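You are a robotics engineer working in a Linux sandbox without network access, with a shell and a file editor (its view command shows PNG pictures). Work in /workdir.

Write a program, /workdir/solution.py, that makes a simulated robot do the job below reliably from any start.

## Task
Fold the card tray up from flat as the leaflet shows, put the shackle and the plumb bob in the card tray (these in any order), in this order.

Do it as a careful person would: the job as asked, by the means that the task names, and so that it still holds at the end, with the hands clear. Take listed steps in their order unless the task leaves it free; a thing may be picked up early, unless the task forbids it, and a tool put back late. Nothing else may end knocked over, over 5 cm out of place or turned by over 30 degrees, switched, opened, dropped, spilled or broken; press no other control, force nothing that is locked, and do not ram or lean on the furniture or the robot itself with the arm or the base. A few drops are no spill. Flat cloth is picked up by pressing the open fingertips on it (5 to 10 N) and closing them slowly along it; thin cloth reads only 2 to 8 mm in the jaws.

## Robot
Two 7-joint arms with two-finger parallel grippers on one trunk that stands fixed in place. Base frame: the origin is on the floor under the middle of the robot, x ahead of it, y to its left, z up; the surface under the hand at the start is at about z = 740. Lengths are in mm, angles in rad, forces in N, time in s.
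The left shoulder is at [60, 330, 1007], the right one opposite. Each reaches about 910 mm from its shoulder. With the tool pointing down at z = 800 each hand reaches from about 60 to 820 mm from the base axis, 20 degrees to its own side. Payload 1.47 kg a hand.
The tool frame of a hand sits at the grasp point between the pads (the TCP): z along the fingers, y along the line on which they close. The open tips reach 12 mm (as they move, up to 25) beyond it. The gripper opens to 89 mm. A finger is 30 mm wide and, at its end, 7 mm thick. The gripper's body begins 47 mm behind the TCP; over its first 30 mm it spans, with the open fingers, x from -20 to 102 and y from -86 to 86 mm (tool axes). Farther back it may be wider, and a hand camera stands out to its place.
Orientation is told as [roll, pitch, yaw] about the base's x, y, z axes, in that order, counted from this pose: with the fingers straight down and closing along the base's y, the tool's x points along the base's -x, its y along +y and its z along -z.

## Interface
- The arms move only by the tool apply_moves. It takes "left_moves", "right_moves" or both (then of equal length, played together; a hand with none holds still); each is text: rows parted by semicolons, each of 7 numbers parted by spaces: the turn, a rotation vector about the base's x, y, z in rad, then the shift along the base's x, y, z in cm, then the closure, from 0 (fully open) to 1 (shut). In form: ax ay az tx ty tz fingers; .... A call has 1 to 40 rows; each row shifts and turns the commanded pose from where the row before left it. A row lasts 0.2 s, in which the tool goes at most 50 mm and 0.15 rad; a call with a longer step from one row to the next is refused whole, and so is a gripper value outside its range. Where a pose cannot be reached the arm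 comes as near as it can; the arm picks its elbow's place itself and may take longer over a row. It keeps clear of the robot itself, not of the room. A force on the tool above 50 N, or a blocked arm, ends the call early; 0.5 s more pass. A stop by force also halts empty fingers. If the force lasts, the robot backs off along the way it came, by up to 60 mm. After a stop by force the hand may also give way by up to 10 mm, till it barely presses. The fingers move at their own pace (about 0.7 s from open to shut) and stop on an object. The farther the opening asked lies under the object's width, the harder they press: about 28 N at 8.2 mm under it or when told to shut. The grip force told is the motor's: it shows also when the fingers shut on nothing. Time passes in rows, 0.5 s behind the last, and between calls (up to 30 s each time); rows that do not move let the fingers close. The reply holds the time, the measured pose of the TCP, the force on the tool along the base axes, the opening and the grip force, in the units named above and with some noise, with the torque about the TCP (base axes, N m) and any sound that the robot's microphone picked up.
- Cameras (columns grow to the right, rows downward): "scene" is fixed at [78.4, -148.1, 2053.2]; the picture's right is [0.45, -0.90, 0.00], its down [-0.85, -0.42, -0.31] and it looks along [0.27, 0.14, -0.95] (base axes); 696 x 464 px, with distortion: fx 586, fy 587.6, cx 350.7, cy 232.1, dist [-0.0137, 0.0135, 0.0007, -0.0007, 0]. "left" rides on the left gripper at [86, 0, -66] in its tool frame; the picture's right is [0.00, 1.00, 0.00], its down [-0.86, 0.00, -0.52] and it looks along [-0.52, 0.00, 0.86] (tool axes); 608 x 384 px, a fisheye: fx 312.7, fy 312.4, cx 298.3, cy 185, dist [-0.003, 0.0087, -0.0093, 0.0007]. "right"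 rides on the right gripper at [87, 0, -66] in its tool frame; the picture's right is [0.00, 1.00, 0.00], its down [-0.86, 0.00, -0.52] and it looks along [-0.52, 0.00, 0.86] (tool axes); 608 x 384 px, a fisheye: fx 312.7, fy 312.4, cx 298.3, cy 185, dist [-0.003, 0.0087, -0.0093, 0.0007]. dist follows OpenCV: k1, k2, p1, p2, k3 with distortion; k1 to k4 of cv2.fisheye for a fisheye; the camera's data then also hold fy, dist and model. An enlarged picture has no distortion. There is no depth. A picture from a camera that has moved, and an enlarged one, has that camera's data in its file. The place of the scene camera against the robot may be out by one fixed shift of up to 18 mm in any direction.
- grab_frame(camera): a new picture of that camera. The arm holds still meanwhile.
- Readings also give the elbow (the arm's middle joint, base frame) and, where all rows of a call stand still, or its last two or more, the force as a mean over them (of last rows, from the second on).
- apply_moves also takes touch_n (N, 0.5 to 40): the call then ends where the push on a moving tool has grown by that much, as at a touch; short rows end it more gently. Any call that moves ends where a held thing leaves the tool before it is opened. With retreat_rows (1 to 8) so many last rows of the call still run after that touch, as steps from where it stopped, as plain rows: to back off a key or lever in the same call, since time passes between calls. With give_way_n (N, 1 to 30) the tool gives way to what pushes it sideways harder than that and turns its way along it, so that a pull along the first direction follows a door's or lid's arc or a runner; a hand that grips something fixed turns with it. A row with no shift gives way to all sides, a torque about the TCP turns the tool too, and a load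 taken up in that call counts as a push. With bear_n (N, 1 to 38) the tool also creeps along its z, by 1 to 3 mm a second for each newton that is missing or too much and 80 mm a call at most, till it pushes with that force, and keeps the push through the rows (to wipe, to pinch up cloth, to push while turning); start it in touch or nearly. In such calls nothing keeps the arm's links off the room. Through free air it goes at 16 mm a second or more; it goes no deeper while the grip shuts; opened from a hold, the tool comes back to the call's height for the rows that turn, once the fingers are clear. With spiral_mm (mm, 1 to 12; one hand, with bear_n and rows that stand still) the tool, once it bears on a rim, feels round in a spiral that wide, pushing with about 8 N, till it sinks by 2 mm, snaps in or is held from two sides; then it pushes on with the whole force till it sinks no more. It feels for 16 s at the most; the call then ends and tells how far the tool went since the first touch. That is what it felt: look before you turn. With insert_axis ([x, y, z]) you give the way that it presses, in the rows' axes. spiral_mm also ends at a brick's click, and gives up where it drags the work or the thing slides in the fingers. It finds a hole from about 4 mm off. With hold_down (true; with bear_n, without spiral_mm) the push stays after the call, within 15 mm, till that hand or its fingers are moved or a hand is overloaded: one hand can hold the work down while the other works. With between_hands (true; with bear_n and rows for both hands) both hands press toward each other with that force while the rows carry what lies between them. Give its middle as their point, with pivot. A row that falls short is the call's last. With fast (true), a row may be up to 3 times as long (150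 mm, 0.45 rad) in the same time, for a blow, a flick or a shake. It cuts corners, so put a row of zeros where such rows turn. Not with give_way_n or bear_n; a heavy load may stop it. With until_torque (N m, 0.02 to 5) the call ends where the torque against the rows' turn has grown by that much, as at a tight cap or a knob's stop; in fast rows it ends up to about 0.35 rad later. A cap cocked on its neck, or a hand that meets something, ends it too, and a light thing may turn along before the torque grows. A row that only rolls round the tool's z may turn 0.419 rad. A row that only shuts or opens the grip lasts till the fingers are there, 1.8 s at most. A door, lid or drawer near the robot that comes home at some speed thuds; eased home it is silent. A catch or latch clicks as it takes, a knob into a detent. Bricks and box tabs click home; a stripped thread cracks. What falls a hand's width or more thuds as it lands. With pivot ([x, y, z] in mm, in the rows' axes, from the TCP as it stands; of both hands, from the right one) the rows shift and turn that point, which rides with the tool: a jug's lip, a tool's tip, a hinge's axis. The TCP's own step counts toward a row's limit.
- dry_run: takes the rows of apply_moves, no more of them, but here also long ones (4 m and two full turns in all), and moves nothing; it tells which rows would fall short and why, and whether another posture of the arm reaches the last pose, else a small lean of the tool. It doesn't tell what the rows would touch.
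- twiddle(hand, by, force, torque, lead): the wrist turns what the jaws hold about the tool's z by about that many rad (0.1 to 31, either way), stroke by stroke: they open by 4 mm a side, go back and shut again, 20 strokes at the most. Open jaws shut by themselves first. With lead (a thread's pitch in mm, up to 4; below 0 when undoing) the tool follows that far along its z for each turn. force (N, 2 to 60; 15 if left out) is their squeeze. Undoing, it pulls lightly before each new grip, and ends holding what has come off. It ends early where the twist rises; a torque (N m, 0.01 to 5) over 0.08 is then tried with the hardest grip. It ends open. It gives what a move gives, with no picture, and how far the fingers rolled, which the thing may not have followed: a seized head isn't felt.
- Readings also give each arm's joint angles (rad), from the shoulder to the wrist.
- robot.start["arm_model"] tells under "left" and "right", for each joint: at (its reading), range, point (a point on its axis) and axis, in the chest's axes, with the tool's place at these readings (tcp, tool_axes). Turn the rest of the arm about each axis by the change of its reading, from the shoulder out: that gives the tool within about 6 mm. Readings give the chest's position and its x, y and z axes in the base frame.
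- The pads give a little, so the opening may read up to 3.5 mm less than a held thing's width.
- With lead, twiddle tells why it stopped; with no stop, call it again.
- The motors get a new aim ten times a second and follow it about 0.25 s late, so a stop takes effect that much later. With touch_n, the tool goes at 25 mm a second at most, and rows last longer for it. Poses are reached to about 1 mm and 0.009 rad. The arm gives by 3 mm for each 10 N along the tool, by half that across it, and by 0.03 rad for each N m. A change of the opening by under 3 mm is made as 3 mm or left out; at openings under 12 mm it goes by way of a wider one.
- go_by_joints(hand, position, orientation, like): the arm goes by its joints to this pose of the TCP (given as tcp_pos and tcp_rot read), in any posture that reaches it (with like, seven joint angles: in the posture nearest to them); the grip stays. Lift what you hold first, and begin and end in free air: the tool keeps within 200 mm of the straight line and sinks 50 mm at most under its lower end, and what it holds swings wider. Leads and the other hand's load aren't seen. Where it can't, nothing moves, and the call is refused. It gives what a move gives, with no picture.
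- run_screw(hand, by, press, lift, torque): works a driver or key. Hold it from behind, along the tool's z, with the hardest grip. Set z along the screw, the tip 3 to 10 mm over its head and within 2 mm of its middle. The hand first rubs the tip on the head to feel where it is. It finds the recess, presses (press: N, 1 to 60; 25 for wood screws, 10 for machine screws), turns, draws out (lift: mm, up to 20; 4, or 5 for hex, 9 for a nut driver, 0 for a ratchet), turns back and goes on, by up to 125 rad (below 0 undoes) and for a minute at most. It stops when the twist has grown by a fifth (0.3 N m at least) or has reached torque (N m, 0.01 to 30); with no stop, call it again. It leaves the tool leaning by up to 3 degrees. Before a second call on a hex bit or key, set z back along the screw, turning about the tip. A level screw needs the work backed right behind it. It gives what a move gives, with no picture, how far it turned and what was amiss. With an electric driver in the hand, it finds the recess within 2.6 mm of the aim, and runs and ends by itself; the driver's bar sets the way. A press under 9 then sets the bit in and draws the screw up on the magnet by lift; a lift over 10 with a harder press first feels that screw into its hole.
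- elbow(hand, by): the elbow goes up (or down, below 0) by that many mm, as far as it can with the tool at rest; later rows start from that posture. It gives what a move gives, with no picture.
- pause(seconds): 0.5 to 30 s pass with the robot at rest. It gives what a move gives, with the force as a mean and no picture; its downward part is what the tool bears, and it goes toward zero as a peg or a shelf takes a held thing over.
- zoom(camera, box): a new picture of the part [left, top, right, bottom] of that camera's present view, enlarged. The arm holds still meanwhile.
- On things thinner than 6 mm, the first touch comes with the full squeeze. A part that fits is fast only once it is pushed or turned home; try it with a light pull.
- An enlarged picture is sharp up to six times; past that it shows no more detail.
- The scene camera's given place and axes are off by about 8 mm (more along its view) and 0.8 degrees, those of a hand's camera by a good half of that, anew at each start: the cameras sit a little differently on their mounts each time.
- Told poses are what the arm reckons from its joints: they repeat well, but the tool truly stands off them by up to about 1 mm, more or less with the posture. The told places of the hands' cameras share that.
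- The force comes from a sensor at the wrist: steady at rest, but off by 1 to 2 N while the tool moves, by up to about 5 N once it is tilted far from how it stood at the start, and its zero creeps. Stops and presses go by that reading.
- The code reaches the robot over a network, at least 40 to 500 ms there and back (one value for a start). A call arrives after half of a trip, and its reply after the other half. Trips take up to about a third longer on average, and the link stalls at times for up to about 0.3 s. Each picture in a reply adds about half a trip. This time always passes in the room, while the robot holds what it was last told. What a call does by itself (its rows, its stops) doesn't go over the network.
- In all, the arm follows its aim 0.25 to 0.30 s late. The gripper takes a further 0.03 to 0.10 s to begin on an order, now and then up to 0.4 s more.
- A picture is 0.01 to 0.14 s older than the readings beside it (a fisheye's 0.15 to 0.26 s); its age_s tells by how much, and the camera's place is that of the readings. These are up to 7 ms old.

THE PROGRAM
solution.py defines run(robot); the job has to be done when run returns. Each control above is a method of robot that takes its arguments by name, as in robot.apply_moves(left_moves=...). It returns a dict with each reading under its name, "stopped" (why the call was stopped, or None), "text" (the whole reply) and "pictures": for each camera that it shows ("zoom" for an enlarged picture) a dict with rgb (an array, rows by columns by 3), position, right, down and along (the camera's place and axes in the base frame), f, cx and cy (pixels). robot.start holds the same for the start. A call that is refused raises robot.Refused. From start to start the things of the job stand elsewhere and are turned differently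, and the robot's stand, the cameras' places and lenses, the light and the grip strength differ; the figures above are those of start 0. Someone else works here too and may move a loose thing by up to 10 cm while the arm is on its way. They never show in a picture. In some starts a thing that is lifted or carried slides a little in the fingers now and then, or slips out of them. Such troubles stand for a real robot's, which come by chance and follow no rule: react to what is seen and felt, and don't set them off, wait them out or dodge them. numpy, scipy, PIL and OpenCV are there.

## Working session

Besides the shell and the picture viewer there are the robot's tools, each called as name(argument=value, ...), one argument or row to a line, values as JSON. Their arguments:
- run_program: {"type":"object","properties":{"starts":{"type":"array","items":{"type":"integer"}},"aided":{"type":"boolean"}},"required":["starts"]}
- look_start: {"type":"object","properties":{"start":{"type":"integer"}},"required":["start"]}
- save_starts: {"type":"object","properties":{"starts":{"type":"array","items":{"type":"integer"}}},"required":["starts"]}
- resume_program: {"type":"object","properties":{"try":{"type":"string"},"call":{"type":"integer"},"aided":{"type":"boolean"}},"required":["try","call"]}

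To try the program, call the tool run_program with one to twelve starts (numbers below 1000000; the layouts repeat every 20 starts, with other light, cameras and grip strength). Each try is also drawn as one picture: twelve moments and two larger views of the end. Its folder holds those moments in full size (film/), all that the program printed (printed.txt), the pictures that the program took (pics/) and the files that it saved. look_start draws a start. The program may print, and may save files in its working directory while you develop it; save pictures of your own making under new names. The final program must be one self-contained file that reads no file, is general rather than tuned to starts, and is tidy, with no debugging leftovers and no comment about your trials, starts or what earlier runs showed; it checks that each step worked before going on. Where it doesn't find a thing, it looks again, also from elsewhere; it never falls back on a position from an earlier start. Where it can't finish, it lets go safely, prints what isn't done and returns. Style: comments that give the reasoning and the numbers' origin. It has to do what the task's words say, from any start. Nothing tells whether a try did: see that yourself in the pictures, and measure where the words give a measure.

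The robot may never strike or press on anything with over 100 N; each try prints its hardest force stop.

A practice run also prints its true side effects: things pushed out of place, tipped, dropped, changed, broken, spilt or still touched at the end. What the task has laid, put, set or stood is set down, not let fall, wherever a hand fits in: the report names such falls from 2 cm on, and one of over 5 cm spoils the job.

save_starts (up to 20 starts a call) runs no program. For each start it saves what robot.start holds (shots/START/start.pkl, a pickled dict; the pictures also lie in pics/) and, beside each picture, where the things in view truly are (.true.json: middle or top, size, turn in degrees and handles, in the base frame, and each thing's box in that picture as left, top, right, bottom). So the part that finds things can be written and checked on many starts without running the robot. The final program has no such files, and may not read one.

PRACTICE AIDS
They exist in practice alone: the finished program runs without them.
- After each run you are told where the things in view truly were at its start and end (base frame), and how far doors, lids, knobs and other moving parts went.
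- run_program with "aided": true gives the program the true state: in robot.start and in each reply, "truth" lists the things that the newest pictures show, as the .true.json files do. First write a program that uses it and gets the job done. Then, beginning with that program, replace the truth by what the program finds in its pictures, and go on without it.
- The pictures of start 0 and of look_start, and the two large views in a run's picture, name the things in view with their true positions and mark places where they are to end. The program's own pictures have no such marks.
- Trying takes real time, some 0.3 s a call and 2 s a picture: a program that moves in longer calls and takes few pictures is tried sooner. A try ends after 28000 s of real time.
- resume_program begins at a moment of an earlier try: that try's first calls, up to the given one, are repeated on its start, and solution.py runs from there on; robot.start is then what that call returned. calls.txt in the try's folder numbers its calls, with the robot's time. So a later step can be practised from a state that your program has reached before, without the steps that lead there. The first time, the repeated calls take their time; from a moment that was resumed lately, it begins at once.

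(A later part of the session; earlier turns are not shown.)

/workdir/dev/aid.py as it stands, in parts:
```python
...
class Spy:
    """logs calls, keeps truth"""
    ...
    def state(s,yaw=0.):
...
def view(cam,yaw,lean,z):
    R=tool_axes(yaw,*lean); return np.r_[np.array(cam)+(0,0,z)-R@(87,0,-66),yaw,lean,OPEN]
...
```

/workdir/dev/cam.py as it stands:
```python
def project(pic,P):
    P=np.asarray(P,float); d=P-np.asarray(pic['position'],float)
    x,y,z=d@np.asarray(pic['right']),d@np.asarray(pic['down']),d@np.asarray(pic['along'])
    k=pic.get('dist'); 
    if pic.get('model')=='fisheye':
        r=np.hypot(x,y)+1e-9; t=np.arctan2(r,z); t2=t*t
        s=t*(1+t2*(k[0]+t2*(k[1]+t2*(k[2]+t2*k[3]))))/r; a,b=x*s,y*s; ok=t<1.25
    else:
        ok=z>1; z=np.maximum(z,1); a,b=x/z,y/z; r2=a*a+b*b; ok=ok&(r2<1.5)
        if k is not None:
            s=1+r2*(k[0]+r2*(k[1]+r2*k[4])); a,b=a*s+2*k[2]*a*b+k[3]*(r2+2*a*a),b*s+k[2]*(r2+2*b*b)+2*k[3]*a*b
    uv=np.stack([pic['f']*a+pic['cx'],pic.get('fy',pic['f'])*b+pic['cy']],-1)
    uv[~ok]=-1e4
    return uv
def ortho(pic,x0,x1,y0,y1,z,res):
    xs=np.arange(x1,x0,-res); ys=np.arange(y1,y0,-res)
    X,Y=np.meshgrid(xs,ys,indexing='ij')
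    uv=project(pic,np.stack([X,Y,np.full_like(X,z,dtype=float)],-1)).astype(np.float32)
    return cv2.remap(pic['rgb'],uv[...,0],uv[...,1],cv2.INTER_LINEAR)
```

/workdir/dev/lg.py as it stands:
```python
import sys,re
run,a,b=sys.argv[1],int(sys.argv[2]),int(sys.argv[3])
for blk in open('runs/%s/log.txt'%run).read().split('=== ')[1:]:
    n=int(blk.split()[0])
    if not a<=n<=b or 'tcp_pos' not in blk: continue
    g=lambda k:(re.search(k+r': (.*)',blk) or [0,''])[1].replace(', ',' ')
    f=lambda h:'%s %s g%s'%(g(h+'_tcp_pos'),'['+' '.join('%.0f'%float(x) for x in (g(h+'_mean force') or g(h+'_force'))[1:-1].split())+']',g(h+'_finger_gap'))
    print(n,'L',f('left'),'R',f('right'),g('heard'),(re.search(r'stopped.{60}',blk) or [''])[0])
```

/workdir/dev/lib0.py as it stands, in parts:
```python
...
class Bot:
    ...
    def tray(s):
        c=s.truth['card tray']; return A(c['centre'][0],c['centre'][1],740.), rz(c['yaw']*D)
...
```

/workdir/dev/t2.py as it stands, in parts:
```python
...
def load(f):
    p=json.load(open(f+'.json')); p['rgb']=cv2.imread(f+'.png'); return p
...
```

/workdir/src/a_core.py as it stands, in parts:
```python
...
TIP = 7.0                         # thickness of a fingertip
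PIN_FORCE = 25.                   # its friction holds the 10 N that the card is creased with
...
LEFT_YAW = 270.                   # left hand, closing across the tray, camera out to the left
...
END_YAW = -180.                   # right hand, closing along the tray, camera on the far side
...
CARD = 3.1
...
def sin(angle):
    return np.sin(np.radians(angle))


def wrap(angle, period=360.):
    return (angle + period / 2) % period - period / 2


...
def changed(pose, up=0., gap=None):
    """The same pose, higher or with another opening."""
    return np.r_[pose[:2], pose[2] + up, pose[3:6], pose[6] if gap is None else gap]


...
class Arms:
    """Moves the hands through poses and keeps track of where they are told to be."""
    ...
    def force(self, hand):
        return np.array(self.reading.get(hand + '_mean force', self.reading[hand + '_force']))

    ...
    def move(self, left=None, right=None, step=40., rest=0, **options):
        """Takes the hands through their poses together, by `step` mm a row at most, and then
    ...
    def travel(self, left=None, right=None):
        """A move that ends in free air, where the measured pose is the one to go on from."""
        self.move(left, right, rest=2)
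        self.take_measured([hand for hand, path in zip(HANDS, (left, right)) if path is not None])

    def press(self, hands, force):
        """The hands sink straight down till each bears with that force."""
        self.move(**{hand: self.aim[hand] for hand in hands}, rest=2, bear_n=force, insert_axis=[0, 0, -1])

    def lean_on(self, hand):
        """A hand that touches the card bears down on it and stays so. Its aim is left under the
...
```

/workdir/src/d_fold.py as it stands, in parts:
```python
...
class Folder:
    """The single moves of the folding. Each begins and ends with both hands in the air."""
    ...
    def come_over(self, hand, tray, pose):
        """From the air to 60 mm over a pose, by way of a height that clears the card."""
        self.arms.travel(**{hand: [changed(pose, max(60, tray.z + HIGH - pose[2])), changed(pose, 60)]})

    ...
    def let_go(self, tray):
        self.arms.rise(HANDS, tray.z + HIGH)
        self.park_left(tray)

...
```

run_program(
  starts=[23,25,31,36],
  aided=true,
)

```text
start 23: the program ran to its end; ended at 135 s after 62 calls; force stops 0; side effects: card tray is still touched; picture: runs/039_start23/film.png
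truly, at the start (base frame, mm): card tray middle [572.0, 41.0, 741.0], turned -109.0 degrees; shackle middle [612.0, -278.0, 759.0], turned 88.0 degrees; card tray inside top [576.0, 40.0, 743.0], turned -109.0 degrees; plumb bob middle [721.0, -282.0, 761.0], turned 168.0 degrees; card tray front wall middle [496.0, 68.0, 741.0], turned to -0.0 degrees (shut 90.0, open 0.0); card tray left front ear middle [534.0, 171.0, 741.0], turned to -0.0 degrees (shut 90.0, open 0.0); card tray right front ear middle [461.0, -36.0, 741.0], turned to -0.0 degrees (shut 90.0, open 0.0); card tray left outer wall middle [609.0, 147.0, 741.0], turned to 0.0 degrees (shut 90.0, open 0.0); card tray right outer wall middle [534.0, -65.0, 741.0], turned to 0.0 degrees (shut 90.0, open 0.0); card tray left wall top middle [618.0, 173.0, 741.0], turned to -0.0 degrees (shut 90.0, open 0.0); card tray right wall top middle [525.0, -91.0, 741.0], turned to -0.0 degrees (shut 90.0, open 0.0); card tray back wall middle [648.0, 14.0, 741.0], turned to -0.0 degrees (shut 90.0, open 0.0); card tray left inner wall middle [627.0, 198.0, 741.0], turned to -0.0 degrees (shut 90.0, open 0.0); card tray right inner wall middle [516.0, -116.0, 741.0], turned to -0.0 degrees (shut 90.0, open 0.0); card tray left back ear middle [683.0, 118.0, 741.0], turned to 0.0 degrees (shut 90.0, open 0.0); card tray right back ear middle [610.0, -89.0, 741.0], turned to -0.0 degrees (shut 90.0, open 0.0)
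truly, at the end (base frame, mm): card tray middle [377.0, 150.0, 731.0], turned -92.0 degrees; shackle middle [612.0, -278.0, 759.0], turned 88.0 degrees; card tray inside top [377.0, 149.0, 736.0], turned -92.0 degrees; plumb bob middle [721.0, -282.0, 761.0], turned 168.0 degrees; card tray front wall middle [351.0, 157.0, 655.0], turned to -1.2 degrees (shut 90.0, open 0.0); card tray right front ear middle [349.0, 48.0, 647.0], turned to 0.0 degrees (shut 90.0, open 0.0); card tray left front ear middle [355.0, 266.0, 666.0], turned to 0.2 degrees (shut 90.0, open 0.0); card tray back wall middle [404.0, 142.0, 807.0], turned to 0.0 degrees (shut 90.0, open 0.0); card tray right outer wall middle [374.0, 38.0, 722.0], turned to 0.0 degrees (shut 90.0, open 0.0); card tray left outer wall middle [381.0, 262.0, 741.0], turned to 0.0 degrees (shut 90.0, open 0.0); card tray right wall top middle [373.0, 11.0, 719.0], turned to 0.1 degrees (shut 90.0, open 0.0); card tray left wall top middle [382.0, 289.0, 744.0], turned to 0.3 degrees (shut 90.0, open 0.0); card tray left back ear middle [407.0, 251.0, 815.0], turned to 0.0 degrees (shut 90.0, open 0.0); card tray right back ear middle [400.0, 33.0, 796.0], turned to 0.0 degrees (shut 90.0, open 0.0); card tray right inner wall middle [372.0, -16.0, 717.0], turned to 0.0 degrees (shut 90.0, open 0.0); card tray left inner wall middle [382.0, 316.0, 746.0], turned to -0.0 degrees (shut 90.0, open 0.0)
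truly, parts that move: card tray front wall turns from 90 (shut) to 0 (open) degrees: -0 at the start, -1.2 to -0 on the way, -1.2 at the end; card tray left front ear turns from 90 (shut) to 0 (open) degrees: -0 at the start, -0 to 0.2 on the way, 0.2 at the end; card tray right front ear turns from 90 (shut) to 0 (open) degrees: -0 at the start, -0 to -0 on the way, 0 at the end; card tray left outer wall turns from 90 (shut) to 0 (open) degrees: 0 at the start, 0 to 0.1 on the way, 0 at the end; card tray right outer wall turns from 90 (shut) to 0 (open) degrees: 0 at the start, 0 to 0.1 on the way, 0 at the end; card tray left wall top turns from 90 (shut) to 0 (open) degrees: -0 at the start, -0 to 0.4 on the way, 0.3 at the end; card tray right wall top turns from 90 (shut) to 0 (open) degrees: -0 at the start, -0 to 0.1 on the way, 0.1 at the end; card tray back wall turns from 90 (shut) to 0 (open) degrees: -0 at the start, -0 to -0 on the way, 0 at the end
19 seen @572,41/-19 W-0,-0
goal [440. 150.   4.] 83.0 44.0 leaflet [708.3 129.6]
30 drag @456,157/-4 W0,0
41 drag @448,152/-0 W0,0
62 FAILED the pad did not meet the edge of the card @377,150/-2 W0,-1

start 25: the program ran to its end; ended at 493 s after 211 calls; force stops 1, the hardest at 50 N; side effects: card tray is still touched; card tray left inner is still touched; picture: runs/039_start25/film.png
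truly, at the start (base frame, mm): card tray middle [393.0, 151.0, 741.0], turned 176.0 degrees; shackle middle [430.0, -142.0, 759.0], turned -87.0 degrees; card tray inside top [393.0, 147.0, 743.0], turned 176.0 degrees; plumb bob middle [321.0, -148.0, 761.0], turned -7.0 degrees; goods board middle [376.0, -145.0, 744.0], turned -87.0 degrees; card tray front wall middle [399.0, 232.0, 741.0], turned to -0.0 degrees (shut 90.0, open 0.0); card tray left outer wall middle [506.0, 143.0, 741.0], turned to 0.0 degrees (shut 90.0, open 0.0); card tray left front ear middle [508.0, 223.0, 741.0], turned to -0.0 degrees (shut 90.0, open 0.0); card tray left wall top middle [533.0, 141.0, 741.0], turned to -0.0 degrees (shut 90.0, open 0.0); card tray back wall middle [388.0, 71.0, 741.0], turned to -0.0 degrees (shut 90.0, open 0.0); card tray left back ear middle [497.0, 65.0, 741.0], turned to 0.0 degrees (shut 90.0, open 0.0); card tray left inner wall middle [560.0, 140.0, 741.0], turned to -0.0 degrees (shut 90.0, open 0.0); card tray right outer wall middle [281.0, 159.0, 741.0], turned to -0.0 degrees (shut 90.0, open 0.0); card tray right front ear middle [290.0, 238.0, 741.0], turned to -0.0 degrees (shut 90.0, open 0.0); card tray right wall top middle [254.0, 161.0, 741.0], turned to -0.0 degrees (shut 90.0, open 0.0); card tray right back ear middle [279.0, 80.0, 741.0], turned to -0.0 degrees (shut 90.0, open 0.0)
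truly, at the end (base frame, mm): card tray middle [447.0, 182.0, 741.0], turned 96.0 degrees; shackle middle [430.0, -142.0, 759.0], turned -87.0 degrees; card tray inside top [443.0, 182.0, 743.0], turned 96.0 degrees; plumb bob middle [321.0, -148.0, 761.0], turned -7.0 degrees; card tray left inner wall middle [456.0, 102.0, 815.0], turned to 13.3 degrees (shut 90.0, open 0.0); card tray left wall top middle [458.0, 88.0, 792.0], turned to 28.1 degrees (shut 90.0, open 0.0); card tray left outer wall middle [457.0, 91.0, 765.0], turned to 80.9 degrees (shut 90.0, open 0.0); card tray left front ear middle [489.0, 101.0, 765.0], turned to 88.5 degrees (shut 90.0, open 0.0); card tray back wall middle [390.0, 176.0, 766.0], turned to 88.1 degrees (shut 90.0, open 0.0); card tray front wall middle [504.0, 189.0, 766.0], turned to 87.7 degrees (shut 90.0, open 0.0); card tray left back ear middle [424.0, 94.0, 765.0], turned to 89.6 degrees (shut 90.0, open 0.0); card tray right outer wall middle [434.0, 294.0, 742.0], turned to 0.0 degrees (shut 90.0, open 0.0); card tray right back ear middle [362.0, 276.0, 764.0], turned to -43.2 degrees (shut 90.0, open 0.0); card tray right front ear middle [509.0, 293.0, 764.0], turned to -42.7 degrees (shut 90.0, open 0.0); card tray right wall top middle [431.0, 321.0, 742.0], turned to 0.2 degrees (shut 90.0, open 0.0); card tray right inner wall middle [428.0, 348.0, 742.0], turned to -0.0 degrees (shut 90.0, open 0.0)
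truly, parts that move: card tray front wall turns from 90 (shut) to 0 (open) degrees: -0 at the start, -0 to 159.7 on the way, 87.7 at the end; card tray left outer wall turns from 90 (shut) to 0 (open) degrees: 0 at the start, 0 to 90.5 on the way, 80.9 at the end; card tray left front ear turns from 90 (shut) to 0 (open) degrees: -0 at the start, -75.4 to 156.7 on the way, 88.5 at the end; card tray left wall top turns from 90 (shut) to 0 (open) degrees: -0 at the start, -0 to 54 on the way, 28.1 at the end; card tray back wall turns from 90 (shut) to 0 (open) degrees: -0 at the start, -0 to 159.9 on the way, 88.1 at the end; card tray left back ear turns from 90 (shut) to 0 (open) degrees: 0 at the start, -76 to 160.2 on the way, 89.6 at the end; card tray left inner wall turns from 90 (shut) to 0 (open) degrees: -0 at the start, -0 to 30.4 on the way, 13.3 at the end; card tray right outer wall turns from 90 (shut) to 0 (open) degrees: -0 at the start, -0 to 2.3 on the way, 0 at the end
19 seen @393,151/86 W-0,-0 elb-362
goal [440. 165.   4.] 35.0 11.0 leaflet [647.6 158.9]
30 drag @465,165/22 W0,-0 J4<2.8
41 drag @460,166/14 W0,0
52 drag @457,166/12 W0,0
63 drag @454,166/11 W0,0
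88 near @453,168/10 W1,23
105 far @454,169/10 W21,29
125 farup @455,170/10 W95,29 R:-43,0;0,0,-0 L:-43,0;0,0,-0
143 nearup @457,171/10 W95,96 R:-43,-43;0,0,-0 L:-43,-43;0,0,-0 J6>0.2
154 drag @446,166/6 W95,96 R:-43,-43;-0,0,-0 L:-43,-43;-0,0,-0
174 ears @448,166/7 W88,88 R:87,89;0,0,-0 L:-43,-43;0,0,-0 J6>0.2
202 flap @448,169/7 W88,88 R:87,89;47,25,13 L:-43,-43;0,0,-0 elb-296
211 FAILED stopped in row 19 (left hand): the force on the tool passed its limit at 50 N (the readings are from after the stop); the commanded pose is now the me @447,182/6 W88,88 R:89,90;82,28,13 L:-43,-43;0,0,-0 elb-307

start 31: the program ran to its end; ended at 568 s after 240 calls; force stops 1, the hardest at 50 N; side effects: card tray is still touched; card tray right roll is still touched; card tray right inner is still touched; picture: runs/039_start31/film.png
truly, at the start (base frame, mm): card tray middle [330.0, 248.0, 741.0], turned -115.0 degrees; shackle middle [445.0, -152.0, 759.0], turned -43.0 degrees; card tray inside top [333.0, 246.0, 743.0], turned -115.0 degrees; plumb bob middle [371.0, -232.0, 761.0], turned 37.0 degrees; card tray back wall middle [403.0, 213.0, 741.0], turned to -0.0 degrees (shut 90.0, open 0.0); card tray left outer wall middle [377.0, 349.0, 741.0], turned to 0.0 degrees (shut 90.0, open 0.0); card tray left back ear middle [448.0, 313.0, 741.0], turned to 0.0 degrees (shut 90.0, open 0.0); goods board middle [409.0, -192.0, 744.0], turned -43.0 degrees; card tray left wall top middle [389.0, 374.0, 741.0], turned to -0.0 degrees (shut 90.0, open 0.0); card tray front wall middle [256.0, 282.0, 741.0], turned to -0.0 degrees (shut 90.0, open 0.0); leaflet middle [637.0, 274.0, 873.0], turned -103.0 degrees; card tray left inner wall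 middle [400.0, 399.0, 741.0], turned to -0.0 degrees (shut 90.0, open 0.0); card tray left front ear middle [304.0, 380.0, 741.0], turned to -0.0 degrees (shut 90.0, open 0.0); card tray right back ear middle [355.0, 115.0, 741.0], turned to -0.0 degrees (shut 90.0, open 0.0); card tray right outer wall middle [282.0, 146.0, 741.0], turned to 0.0 degrees (shut 90.0, open 0.0); card tray right wall top middle [270.0, 121.0, 741.0], turned to -0.0 degrees (shut 90.0, open 0.0)
truly, at the end (base frame, mm): card tray middle [386.0, 240.0, 741.0], turned -100.0 degrees; shackle middle [445.0, -152.0, 759.0], turned -43.0 degrees; card tray inside top [390.0, 239.0, 743.0], turned -100.0 degrees; plumb bob middle [371.0, -232.0, 761.0], turned 37.0 degrees; card tray right wall top middle [372.0, 157.0, 791.0], turned to 69.0 degrees (shut 90.0, open 0.0); card tray right inner wall middle [376.0, 182.0, 785.0], turned to 36.8 degrees (shut 90.0, open 0.0); card tray right outer wall middle [371.0, 153.0, 766.0], turned to 90.8 degrees (shut 90.0, open 0.0); card tray right back ear middle [405.0, 154.0, 765.0], turned to 98.2 degrees (shut 90.0, open 0.0); card tray right front ear middle [339.0, 166.0, 765.0], turned to 98.5 degrees (shut 90.0, open 0.0); card tray front wall middle [330.0, 250.0, 766.0], turned to 87.2 degrees (shut 90.0, open 0.0); card tray back wall middle [443.0, 230.0, 766.0], turned to 88.5 degrees (shut 90.0, open 0.0); card tray left outer wall middle [406.0, 351.0, 742.0], turned to 0.1 degrees (shut 90.0, open 0.0); card tray left front ear middle [331.0, 354.0, 763.0], turned to -43.8 degrees (shut 90.0, open 0.0); card tray left back ear middle [477.0, 329.0, 764.0], turned to -43.4 degrees (shut 90.0, open 0.0); card tray left wall top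 middle [410.0, 378.0, 742.0], turned to 0.2 degrees (shut 90.0, open 0.0); card tray left inner wall middle [415.0, 404.0, 742.0], turned to -0.0 degrees (shut 90.0, open 0.0)
truly, parts that move: card tray back wall turns from 90 (shut) to 0 (open) degrees: -0 at the start, -0 to 160 on the way, 88.5 at the end; card tray left outer wall turns from 90 (shut) to 0 (open) degrees: 0 at the start, 0 to 2.3 on the way, 0.1 at the end; card tray left back ear turns from 90 (shut) to 0 (open) degrees: 0 at the start, -76.5 to 0.1 on the way, -43.4 at the end; card tray left wall top turns from 90 (shut) to 0 (open) degrees: -0 at the start, -0 to 0.2 on the way, 0.2 at the end; card tray front wall turns from 90 (shut) to 0 (open) degrees: -0 at the start, -0 to 160.2 on the way, 87.2 at the end; card tray left inner wall turns from 90 (shut) to 0 (open) degrees: -0 at the start, -0 to -0 on the way, -0 at the end; card tray left front ear turns from 90 (shut) to 0 (open) degrees: -0 at the start, -77 to 0.1 on the way, -43.8 at the end; card tray right back ear turns from 90 (shut) to 0 (open) degrees: -0 at the start, -76.5 to 158.5 on the way, 98.2 at the end
19 seen @330,248/-25 W-0,-0 elb-336
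goal [375. 250.  16.] -10.0 -73.0 leaflet [543.  295.7]
30 drag @363,247/3 W0,0 J4<2.8
41 drag @369,249/11 W0,0 J4<2.8
52 drag @373,251/14 W0,0 J4<2.8
78 near @372,252/13 W1,23
95 far @373,252/12 W21,29
116 farup @373,252/12 W96,29 R:-44,0;0,0,-0 L:-44,0;0,0,-0
134 nearup @374,253/12 W96,96 R:-44,-44;0,0,-0 L:-44,-44;0,0,-0 J6>0.2
145 drag @385,238/-6 W95,96 R:-43,-44;0,0,-0 L:-44,-44;-0,0,-0 J4<2.8
156 drag @384,237/-9 W95,96 R:-43,-44;0,0,-0 L:-44,-44;0,0,-0
167 drag @383,237/-10 W95,96 R:-43,-44;0,0,-0 L:-44,-44;-0,0,-0
178 drag @382,237/-11 W95,96 R:-43,-44;0,0,-0 L:-44,-44;-0,0,-0
198 ears @384,237/-10 W89,88 R:89,90;0,0,-0 L:-44,-44;0,0,-0 J6>0.0
228 flap @385,238/-10 W89,88 R:89,90;47,12,27 L:-43,-44;0,0,-0 J6>0.1
237 ridge 11N @385,238/-10 W89,88 R:89,90;51,38,27 L:-43,-44;0,0,-0 J6>0.1
240 FAILED stopped in row 6 (left hand): the force on the tool passed its limit at 50 N (the readings are from after the stop); the commanded pose is now the mea @386,240/-10 W88,87 R:99,99;91,69,37 L:-43,-44;0,0,-0 J6>0.1

start 36: the program ran to its end; ended at 383 s after 172 calls; force stops 1, the hardest at 50 N; side effects: card tray is still touched; picture: runs/039_start36/film.png
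truly, at the start (base frame, mm): card tray middle [415.0, 184.0, 741.0], turned 40.0 degrees; shackle middle [430.0, -184.0, 759.0], turned -155.0 degrees; card tray inside top [413.0, 187.0, 743.0], turned 40.0 degrees; plumb bob middle [384.0, -85.0, 761.0], turned -75.0 degrees; goods board middle [407.0, -135.0, 744.0], turned -155.0 degrees; card tray back wall middle [363.0, 246.0, 741.0], turned to -0.0 degrees (shut 90.0, open 0.0); card tray right back ear middle [448.0, 315.0, 741.0], turned to -0.0 degrees (shut 90.0, open 0.0); card tray left front ear middle [383.0, 53.0, 741.0], turned to -0.0 degrees (shut 90.0, open 0.0); card tray right outer wall middle [501.0, 257.0, 741.0], turned to 0.0 degrees (shut 90.0, open 0.0); card tray front wall middle [467.0, 123.0, 741.0], turned to -0.0 degrees (shut 90.0, open 0.0); card tray right wall top middle [522.0, 274.0, 741.0], turned to -0.0 degrees (shut 90.0, open 0.0); card tray left back ear middle [281.0, 174.0, 741.0], turned to 0.0 degrees (shut 90.0, open 0.0); card tray left outer wall middle [329.0, 112.0, 741.0], turned to 0.0 degrees (shut 90.0, open 0.0); card tray right front ear middle [550.0, 194.0, 741.0], turned to -0.0 degrees (shut 90.0, open 0.0); card tray right inner wall middle [543.0, 292.0, 741.0], turned to -0.0 degrees (shut 90.0, open 0.0); card tray left wall top middle [309.0, 94.0, 741.0], turned to -0.0 degrees (shut 90.0, open 0.0)
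truly, at the end (base frame, mm): card tray middle [403.0, 229.0, 741.0], turned 92.0 degrees; shackle middle [430.0, -184.0, 759.0], turned -155.0 degrees; card tray inside top [399.0, 229.0, 743.0], turned 92.0 degrees; plumb bob middle [384.0, -85.0, 761.0], turned -75.0 degrees; card tray left inner wall middle [410.0, 62.0, 742.0], turned to 1.1 degrees (shut 90.0, open 0.0); card tray left wall top middle [409.0, 89.0, 742.0], turned to 0.4 degrees (shut 90.0, open 0.0); card tray back wall middle [346.0, 227.0, 766.0], turned to 88.4 degrees (shut 90.0, open 0.0); card tray left outer wall middle [408.0, 117.0, 742.0], turned to 0.2 degrees (shut 90.0, open 0.0); card tray front wall middle [460.0, 231.0, 766.0], turned to 88.6 degrees (shut 90.0, open 0.0); card tray right outer wall middle [399.0, 341.0, 742.0], turned to 0.0 degrees (shut 90.0, open 0.0); card tray left front ear middle [439.0, 144.0, 765.0], turned to 86.9 degrees (shut 90.0, open 0.0); card tray left back ear middle [374.0, 143.0, 765.0], turned to 90.4 degrees (shut 90.0, open 0.0); card tray right back ear middle [325.0, 329.0, 764.0], turned to -43.8 degrees (shut 90.0, open 0.0); card tray right front ear middle [473.0, 335.0, 764.0], turned to -43.3 degrees (shut 90.0, open 0.0); card tray right wall top middle [398.0, 369.0, 742.0], turned to 0.1 degrees (shut 90.0, open 0.0); card tray right inner wall middle [397.0, 396.0, 742.0], turned to -0.0 degrees (shut 90.0, open 0.0)
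truly, parts that move: card tray back wall turns from 90 (shut) to 0 (open) degrees: -0 at the start, -0 to 160.2 on the way, 88.4 at the end; card tray right back ear turns from 90 (shut) to 0 (open) degrees: -0 at the start, -77.1 to 0.1 on the way, -43.8 at the end; card tray left front ear turns from 90 (shut) to 0 (open) degrees: -0 at the start, -76.3 to 156.5 on the way, 86.9 at the end; card tray right outer wall turns from 90 (shut) to 0 (open) degrees: 0 at the start, 0 to 2.4 on the way, 0 at the end; card tray front wall turns from 90 (shut) to 0 (open) degrees: -0 at the start, -0 to 159.8 on the way, 88.6 at the end; card tray right wall top turns from 90 (shut) to 0 (open) degrees: -0 at the start, -0 to 0.1 on the way, 0.1 at the end; card tray left back ear turns from 90 (shut) to 0 (open) degrees: 0 at the start, -77.1 to 162.5 on the way, 90.4 at the end; card tray left outer wall turns from 90 (shut) to 0 (open) degrees: 0 at the start, 0 to 2.5 on the way, 0.2 at the end
19 seen @415,184/-50 W-0,-0 elb-319
goal [425. 230.  12.] 9.0 -46.0 leaflet [581.3 116.4]
30 drag @430,233/-2 W0,0
41 drag @428,232/7 W0,0
69 near @428,234/7 W1,23
86 far @429,236/6 W21,29
106 farup @429,237/6 W96,29 R:-43,0;0,0,-0 L:-43,0;0,0,-0
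124 nearup @430,238/6 W96,96 R:-43,-44;0,0,-0 L:-43,-44;0,0,-0 J6>0.3
135 drag @401,225/1 W95,96 R:-43,-44;-0,0,-0 L:-43,-44;-0,0,-0
155 ears @403,226/2 W89,88 R:87,90;-0,0,-0 L:-43,-44;0,0,-0 J6>0.1
172 FAILED stopped in row 3 (left hand): the force on the tool passed its limit at 50 N (the readings are from after the stop); the commanded pose is now the mea @403,229/2 W89,88 R:87,90;0,0,1 L:-43,-44;0,0,-0
```

```bash
cd /workdir; python3 dev/lg.py 039_start36 156 172 | cut -c 1-130; python3 dev/lg.py 039_start25 208 211 | cut -c 1-130;  python3 dev/lg.py 039_start31 234 240 | cut -c 1-130; python3 dev/lg.py 039_start25 22 25 | cut -c 1-130; grep -h -A8 -E '^=== (171|172) ' runs/039_start36/log.txt | grep -E 'left_(joint|ft|grip|tcp_rot)'; grep -l 'passed its limit' runs/*/log.txt | tr '\n' ' '
```

```text
156 L [401.6 269.5 834.0] [1 0 -1] g0.0 R [434.0 124.9 933.7] [1 0 0] g88.9  
157 L [401.6 269.1 773.3] [0 0 -0] g0.0 R [434.0 124.8 933.7] [1 0 0] g88.9  
158 L [401.3 269.4 769.1] [-4 1 11] g0.0 R [433.7 124.7 933.8] [1 0 0] g88.9  
159 L [401.3 269.3 768.9] [-8 0 27] g0.0 R [433.5 124.6 933.9] [1 0 0] g88.9  
160 L [401.1 269.4 769.0] [-2 1 21] g0.0 R [433.7 124.7 933.8] [1 0 0] g88.9  
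161 L [401.0 269.4 769.0] [-2 -1 24] g0.0 R [433.6 124.6 933.9] [1 0 0] g88.9  
162 L [401.0 269.4 769.0] [-2 -1 24] g0.0 R [409.0 44.3 836.1] [1 0 0] g43.6  
163 L [401.0 269.4 769.0] [-2 -1 25] g0.0 R [409.2 45.1 775.6] [1 0 1] g43.6  
164 L [400.9 269.6 769.6] [-1 1 4] g0.0 R [409.7 45.3 767.3] [1 0 2] g43.6  stopped in row 5 (right hand): the force on the tool c
165 L [401.0 269.5 769.0] [-6 -2 19] g0.0 R [409.4 45.1 767.5] [1 0 1] g43.6  
166 L [400.8 269.5 768.9] [-4 -0 22] g0.0 R [409.4 45.1 767.4] [1 0 1] g43.6  
167 L [400.8 269.5 768.9] [-2 1 23] g0.0 R [409.4 45.1 767.5] [1 0 1] g43.6  
168 L [400.8 269.5 768.9] [-2 1 23] g0.0 R [408.7 55.5 767.2] [0 -4 3] g44.3  
169 L [400.8 269.5 768.9] [-2 1 23] g0.0 R [408.8 55.8 770.4] [1 -4 0] g44.3  
170 L [400.8 269.5 768.9] [-2 1 23] g0.0 R [408.8 56.9 776.8] [1 -6 1] g44.6  
171 L [400.8 269.5 768.9] [-2 1 23] g0.0 R [408.6 60.7 787.0] [-0 -9 3] g45.4  
172 L [400.2 270.5 769.5] [-1 2 5] g0.0 R [408.5 64.7 790.7] [1 0 1] g43.6  stopped in row 3 (left hand): the force on the tool pa
208 L [443.1 211.9 769.4] [-0 1 22] g0.0 R [480.3 65.7 933.8] [0 -0 -0] g88.8  
209 L [443.1 211.9 769.4] [-0 1 22] g0.0 R [469.1 -6.2 870.2] [0 -0 -0] g0.0  
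210 L [443.0 211.9 769.4] [0 1 22] g0.0 R [468.6 3.7 798.8] [0 -0 0] g0.0  
211 L [443.8 212.7 769.8] [-0 2 2] g0.0 R [459.9 78.8 818.5] [-0 -1 1] g0.0  stopped in row 19 (left hand): the force on the tool 
234 L [392.2 281.0 769.7] [-3 1 23] g0.0 R [353.9 64.4 870.0] [0 -1 0] g0.0  
235 L [392.2 281.0 769.7] [-3 1 22] g0.0 R [356.1 74.4 800.2] [0 0 0] g0.0  
236 L [392.2 281.0 769.7] [-2 1 22] g0.0 R [370.7 153.8 815.6] [-4 -7 11] g0.0  
237 L [392.2 281.0 769.7] [-3 1 23] g0.0 R [355.4 72.4 833.6] [0 -0 0] g0.0  
238 L [392.3 281.0 769.7] [-3 1 23] g0.0 R [353.1 54.6 827.8] [0 -1 0] g40.0  
239 L [392.3 281.0 769.7] [-2 0 23] g0.0 R [371.8 160.1 815.7] [-0 -1 5] g40.9  
240 L [392.8 282.2 770.6] [0 0 0] g0.0 R [372.5 159.3 811.8] [-1 -2 7] g29.2  stopped in row 6 (left hand): the force on the tool 
22 L [281.5 157.4 773.5] [0 -0 0] g0.0 R [508.1 143.7 773.5] [0 -0 0] g0.0  
23 L [281.2 157.0 767.7] [-2 1 6] g0.0 R [508.3 143.1 767.6] [-0 -1 2] g0.0  
24 L [456.8 281.2 767.1] [-6 -0 12] g0.0 R [437.9 53.1 767.3] [3 -1 7] g0.0  
25 L [457.5 280.9 886.8] [-0 -0 0] g0.0 R [433.7 52.6 887.0] [-0 -0 0] g0.0  
left_tcp_rot: [0.028, -0.201, -1.534]
left_ft_torque: [0.13, 0.13, 0.02]
left_grip_force: 21.9
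left_joint angles: [-0.035, 0.024, 0.175, 2.719, 0.525, 0.384, 1.262]
left_tcp_rot: [0.025, -0.197, -1.534]
left_ft_torque: [0.0, 0.1, -0.01]
left_grip_force: 22.0
left_joint angles: [-0.035, 0.019, 0.173, 2.721, 0.511, 0.387, 1.276]
runs/022_start4/log.txt runs/029_start10/log.txt runs/031_start12/log.txt runs/035_start5/log.txt runs/039_start25/log.txt runs/039_start31/log.txt runs/039_start36/log.txt 
```

```bash
cd /workdir; cat > dev/x.py <<'E'
def run(robot):
    global PIN_FORCE
    S=Spy(robot); arms=Arms(S); do=Folder(arms)
    arms.aim['left'][6]=0; arms.aim['left'][3]%=360; arms.aim['right'][3]=wrap(arms.aim['right'][3]+180)-180
    for gap,force,lean in((0,23,12),(44,23,12),(0,33,12),(44,33,12),(0,23,0),(24,23,12)):
        S.grab_frame(camera='right'); tray,A=S.state(); PIN_FORCE=force; out=[]
        try:
            pose=tray.pose((0,38,CARD+4+12*sin(lean)),LEFT_YAW,(0,lean),gap)
            do.come_over('left',tray,pose); arms.move(left=[changed(pose,10),pose],step=25,rest=1); arms.press(['left'],12); arms.lean_on('left')
            f=lambda y,z:tray.pose((0,-y,z),END_YAW,(0,-24),side=(0,1),back=TIP)
            arms.travel(right=f(160,110)); arms.move(right=f(150,10),step=25); arms.move(right=f(94,8),step=8,rest=1); l0=np.array(arms.reading['left_tcp_pos'])
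            for y in(89,85,81,77,73):
                arms.move(right=f(y,8),step=2,rest=1); out.append('R%.0f L%.0f,%.0f,%.0f d%.1f'%(-arms.force('right')[1],*arms.force('left'),arms.reading['left_tcp_pos'][1]-l0[1]))
        except Failed as e: out.append(str(e)[:80])
        arms.move(right=[f(150,12),f(160,110)],step=15); do.let_go(tray); arms.travel(right=view((*tray.xy,300),-180,(-19,0),740)); S.grab_frame(camera='right')
        print(gap,force,lean,' | '.join(out),'moved',S.state()[0].xy-tray.xy)
E
./mk src/a_core.py src/c_plan.py src/d_fold.py src/e_load.py dev/aid.py dev/x.py
```

```text
(no output)
```

resume_program(
  try="039_start25",
  call=201,
  aided=true,
)

```text
start 25: the program crashed; ended at 649 s after 92 calls; force stops 1, the hardest at 68 N; side effects: card tray left inner is still touched; picture: runs/040_start25/film.png
truly, at the start (base frame, mm): card tray middle [393.0, 151.0, 741.0], turned 176.0 degrees; shackle middle [430.0, -142.0, 759.0], turned -87.0 degrees; card tray inside top [393.0, 147.0, 743.0], turned 176.0 degrees; plumb bob middle [321.0, -148.0, 761.0], turned -7.0 degrees; goods board middle [376.0, -145.0, 744.0], turned -87.0 degrees; card tray front wall middle [399.0, 232.0, 741.0], turned to -0.0 degrees (shut 90.0, open 0.0); card tray left outer wall middle [506.0, 143.0, 741.0], turned to 0.0 degrees (shut 90.0, open 0.0); card tray left front ear middle [508.0, 223.0, 741.0], turned to -0.0 degrees (shut 90.0, open 0.0); card tray left wall top middle [533.0, 141.0, 741.0], turned to -0.0 degrees (shut 90.0, open 0.0); card tray back wall middle [388.0, 71.0, 741.0], turned to -0.0 degrees (shut 90.0, open 0.0); card tray left back ear middle [497.0, 65.0, 741.0], turned to 0.0 degrees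 (shut 90.0, open 0.0); card tray left inner wall middle [560.0, 140.0, 741.0], turned to -0.0 degrees (shut 90.0, open 0.0); card tray right outer wall middle [281.0, 159.0, 741.0], turned to -0.0 degrees (shut 90.0, open 0.0); card tray right front ear middle [290.0, 238.0, 741.0], turned to -0.0 degrees (shut 90.0, open 0.0); card tray right wall top middle [254.0, 161.0, 741.0], turned to -0.0 degrees (shut 90.0, open 0.0); card tray right back ear middle [279.0, 80.0, 741.0], turned to -0.0 degrees (shut 90.0, open 0.0)
truly, at the end (base frame, mm): card tray middle [455.0, 129.0, 744.0], turned 114.0 degrees; shackle middle [430.0, -142.0, 759.0], turned -87.0 degrees; card tray inside top [452.0, 127.0, 746.0], turned 114.0 degrees; plumb bob middle [321.0, -148.0, 761.0], turned -7.0 degrees; card tray left wall top middle [511.0, 6.0, 763.0], turned to 18.3 degrees (shut 90.0, open 0.0); card tray left inner wall middle [518.0, -10.0, 784.0], turned to 9.4 degrees (shut 90.0, open 0.0); card tray left outer wall middle [501.0, 28.0, 751.0], turned to 25.6 degrees (shut 90.0, open 0.0); card tray left back ear middle [461.0, 37.0, 765.0], turned to 89.0 degrees (shut 90.0, open 0.0); card tray left front ear middle [521.0, 63.0, 765.0], turned to 86.7 degrees (shut 90.0, open 0.0); card tray back wall middle [403.0, 104.0, 768.0], turned to 88.2 degrees (shut 90.0, open 0.0); card tray right front ear middle [481.0, 252.0, 769.0], turned to -42.6 degrees (shut 90.0, open 0.0); card tray front wall middle [508.0, 152.0, 768.0], turned to 87.8 degrees (shut 90.0, open 0.0); card tray right wall top middle [398.0, 256.0, 749.0], turned to 0.2 degrees (shut 90.0, open 0.0); card tray right outer wall middle [409.0, 231.0, 748.0], turned to 0.0 degrees (shut 90.0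, open 0.0); card tray right inner wall middle [387.0, 281.0, 750.0], turned to -0.0 degrees (shut 90.0, open 0.0); card tray right back ear middle [346.0, 191.0, 770.0], turned to -43.1 degrees (shut 90.0, open 0.0)
truly, parts that move: card tray front wall turns from 90 (shut) to 0 (open) degrees: -0 at the start, -0 to 159.7 on the way, 87.8 at the end; card tray left outer wall turns from 90 (shut) to 0 (open) degrees: 0 at the start, 0 to 90.5 on the way, 25.6 at the end; card tray left front ear turns from 90 (shut) to 0 (open) degrees: -0 at the start, -75.4 to 156.7 on the way, 86.7 at the end; card tray left wall top turns from 90 (shut) to 0 (open) degrees: -0 at the start, -0 to 54 on the way, 18.3 at the end; card tray back wall turns from 90 (shut) to 0 (open) degrees: -0 at the start, -0 to 159.9 on the way, 88.2 at the end; card tray left back ear turns from 90 (shut) to 0 (open) degrees: 0 at the start, -76 to 160.2 on the way, 89 at the end; card tray left inner wall turns from 90 (shut) to 0 (open) degrees: -0 at the start, -0 to 30.4 on the way, 9.4 at the end; card tray right outer wall turns from 90 (shut) to 0 (open) degrees: -0 at the start, -0 to 2.3 on the way, 0 at the end
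0 23 12 R5 L-2,0,21 d0.0 | R10 L-2,1,21 d0.9 | R12 L-2,3,21 d2.2 | R15 L-2,5,21 d3.1 | R17 L-3,8,21 d4.3 moved [1. 7.]
44 23 12 R4 L-2,1,22 d0.0 | R10 L-2,2,22 d0.6 | R13 L-2,5,22 d2.6 | R16 L-2,6,22 d3.3 | R17 L-3,9,22 d4.9 moved [1. 7.]
0 33 12 R6 L-2,1,31 d0.0 | R12 L-2,1,31 d0.0 | R16 L-2,3,31 d1.1 | R18 L-3,5,32 d2.2 | R22 L-3,8,32 d4.0 moved [2. 5.]
44 33 12 R6 L-3,1,32 d0.0 | R12 L-3,1,32 d0.1 | R17 L-3,2,32 d0.9 | R19 L-4,5,32 d2.1 | R21 L-4,7,32 d3.2 moved [2. 5.]
0 23 0 left hand out of reach, approached as far as the arm can: row 8 (row 8: the arm  moved [ -2. -41.]
Traceback (most recent call last):
  File "solution.py", line 718, in run
    arms.move(right=[f(150,12),f(160,110)],step=15); do.let_go(tray); arms.travel(right=view((*tray.xy,300),-180,(-19,0),740)); S.grab_frame(camera='right')
    ~~~~~~~~~^^^^^^^^^^^^^^^^^^^^^^^^^^^^^^^^^^^^^^
  File "solution.py", line 184, in move
    raise Failed(stopped)
<run_path>.Failed: stopped in row 18 (right hand): the arm was blocked (forearm on something outside); the commanded pose is now the measured one
```

```bash
cd /workdir; python3 - <<'E'
import pickle,numpy as np,cv2,glob
exec(open('dev/cam.py').read())
rows=[]
for run,n in(('039_start25',173),('039_start31',227),('039_start36',123),('035_start15',193)):
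    f=sorted(glob.glob('runs/%s/pic_*.pkl'%run),key=lambda f:abs(int(f[-7:-4])-n-.5))[0]
    d=pickle.load(open(f,'rb')); c=[t for t in d['truth'] if t['name']=='card tray'][0]['centre']
    im=ortho(d['pic'],c[0]-130,c[0]+130,c[1]-220,c[1]+220,740,1.).astype(np.float32)+4
    L=np.log(cv2.GaussianBlur(im,(0,0),1.0)); a=L[...,1]-L[...,0]; b=L[...,2]-L[...,1]
    print(f,'wood',np.median(a[:,:30]).round(3),np.median(b[:,:30]).round(3),'card',np.median(a[110:150,200:240]).round(3),np.median(b[110:150,200:240]).round(3),im[110:150,200:240].mean((0,1)).round())
    g=np.log(im.mean(2)); dark=cv2.morphologyEx(g,cv2.MORPH_BLACKHAT,cv2.getStructuringElement(cv2.MORPH_ELLIPSE,(9,9)))
    t=lambda x:cv2.cvtColor(np.clip(x*255,0,255).astype(np.uint8),cv2.COLOR_GRAY2BGR)
    rows.append(np.hstack([np.clip(im,0,255).astype(np.uint8)[:,:,::-1],t((a-np.median(a[:,:30]))/.3+.2),t(dark/.8)]))
cv2.imwrite('v/o.png',np.vstack(rows))
E
```

```text
runs/039_start25/pic_174.pkl wood -0.255 -0.296 card -0.193 -0.292 [201. 166. 124.]
runs/039_start31/pic_228.pkl wood -0.251 -0.267 card -0.185 -0.3 [195. 163. 120.]
runs/039_start36/pic_124.pkl wood -0.226 -0.284 card -0.165 -0.284 [190. 161. 122.]
runs/035_start15/pic_194.pkl wood -0.24 -0.279 card -0.17 -0.304 [186. 157. 116.]
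```

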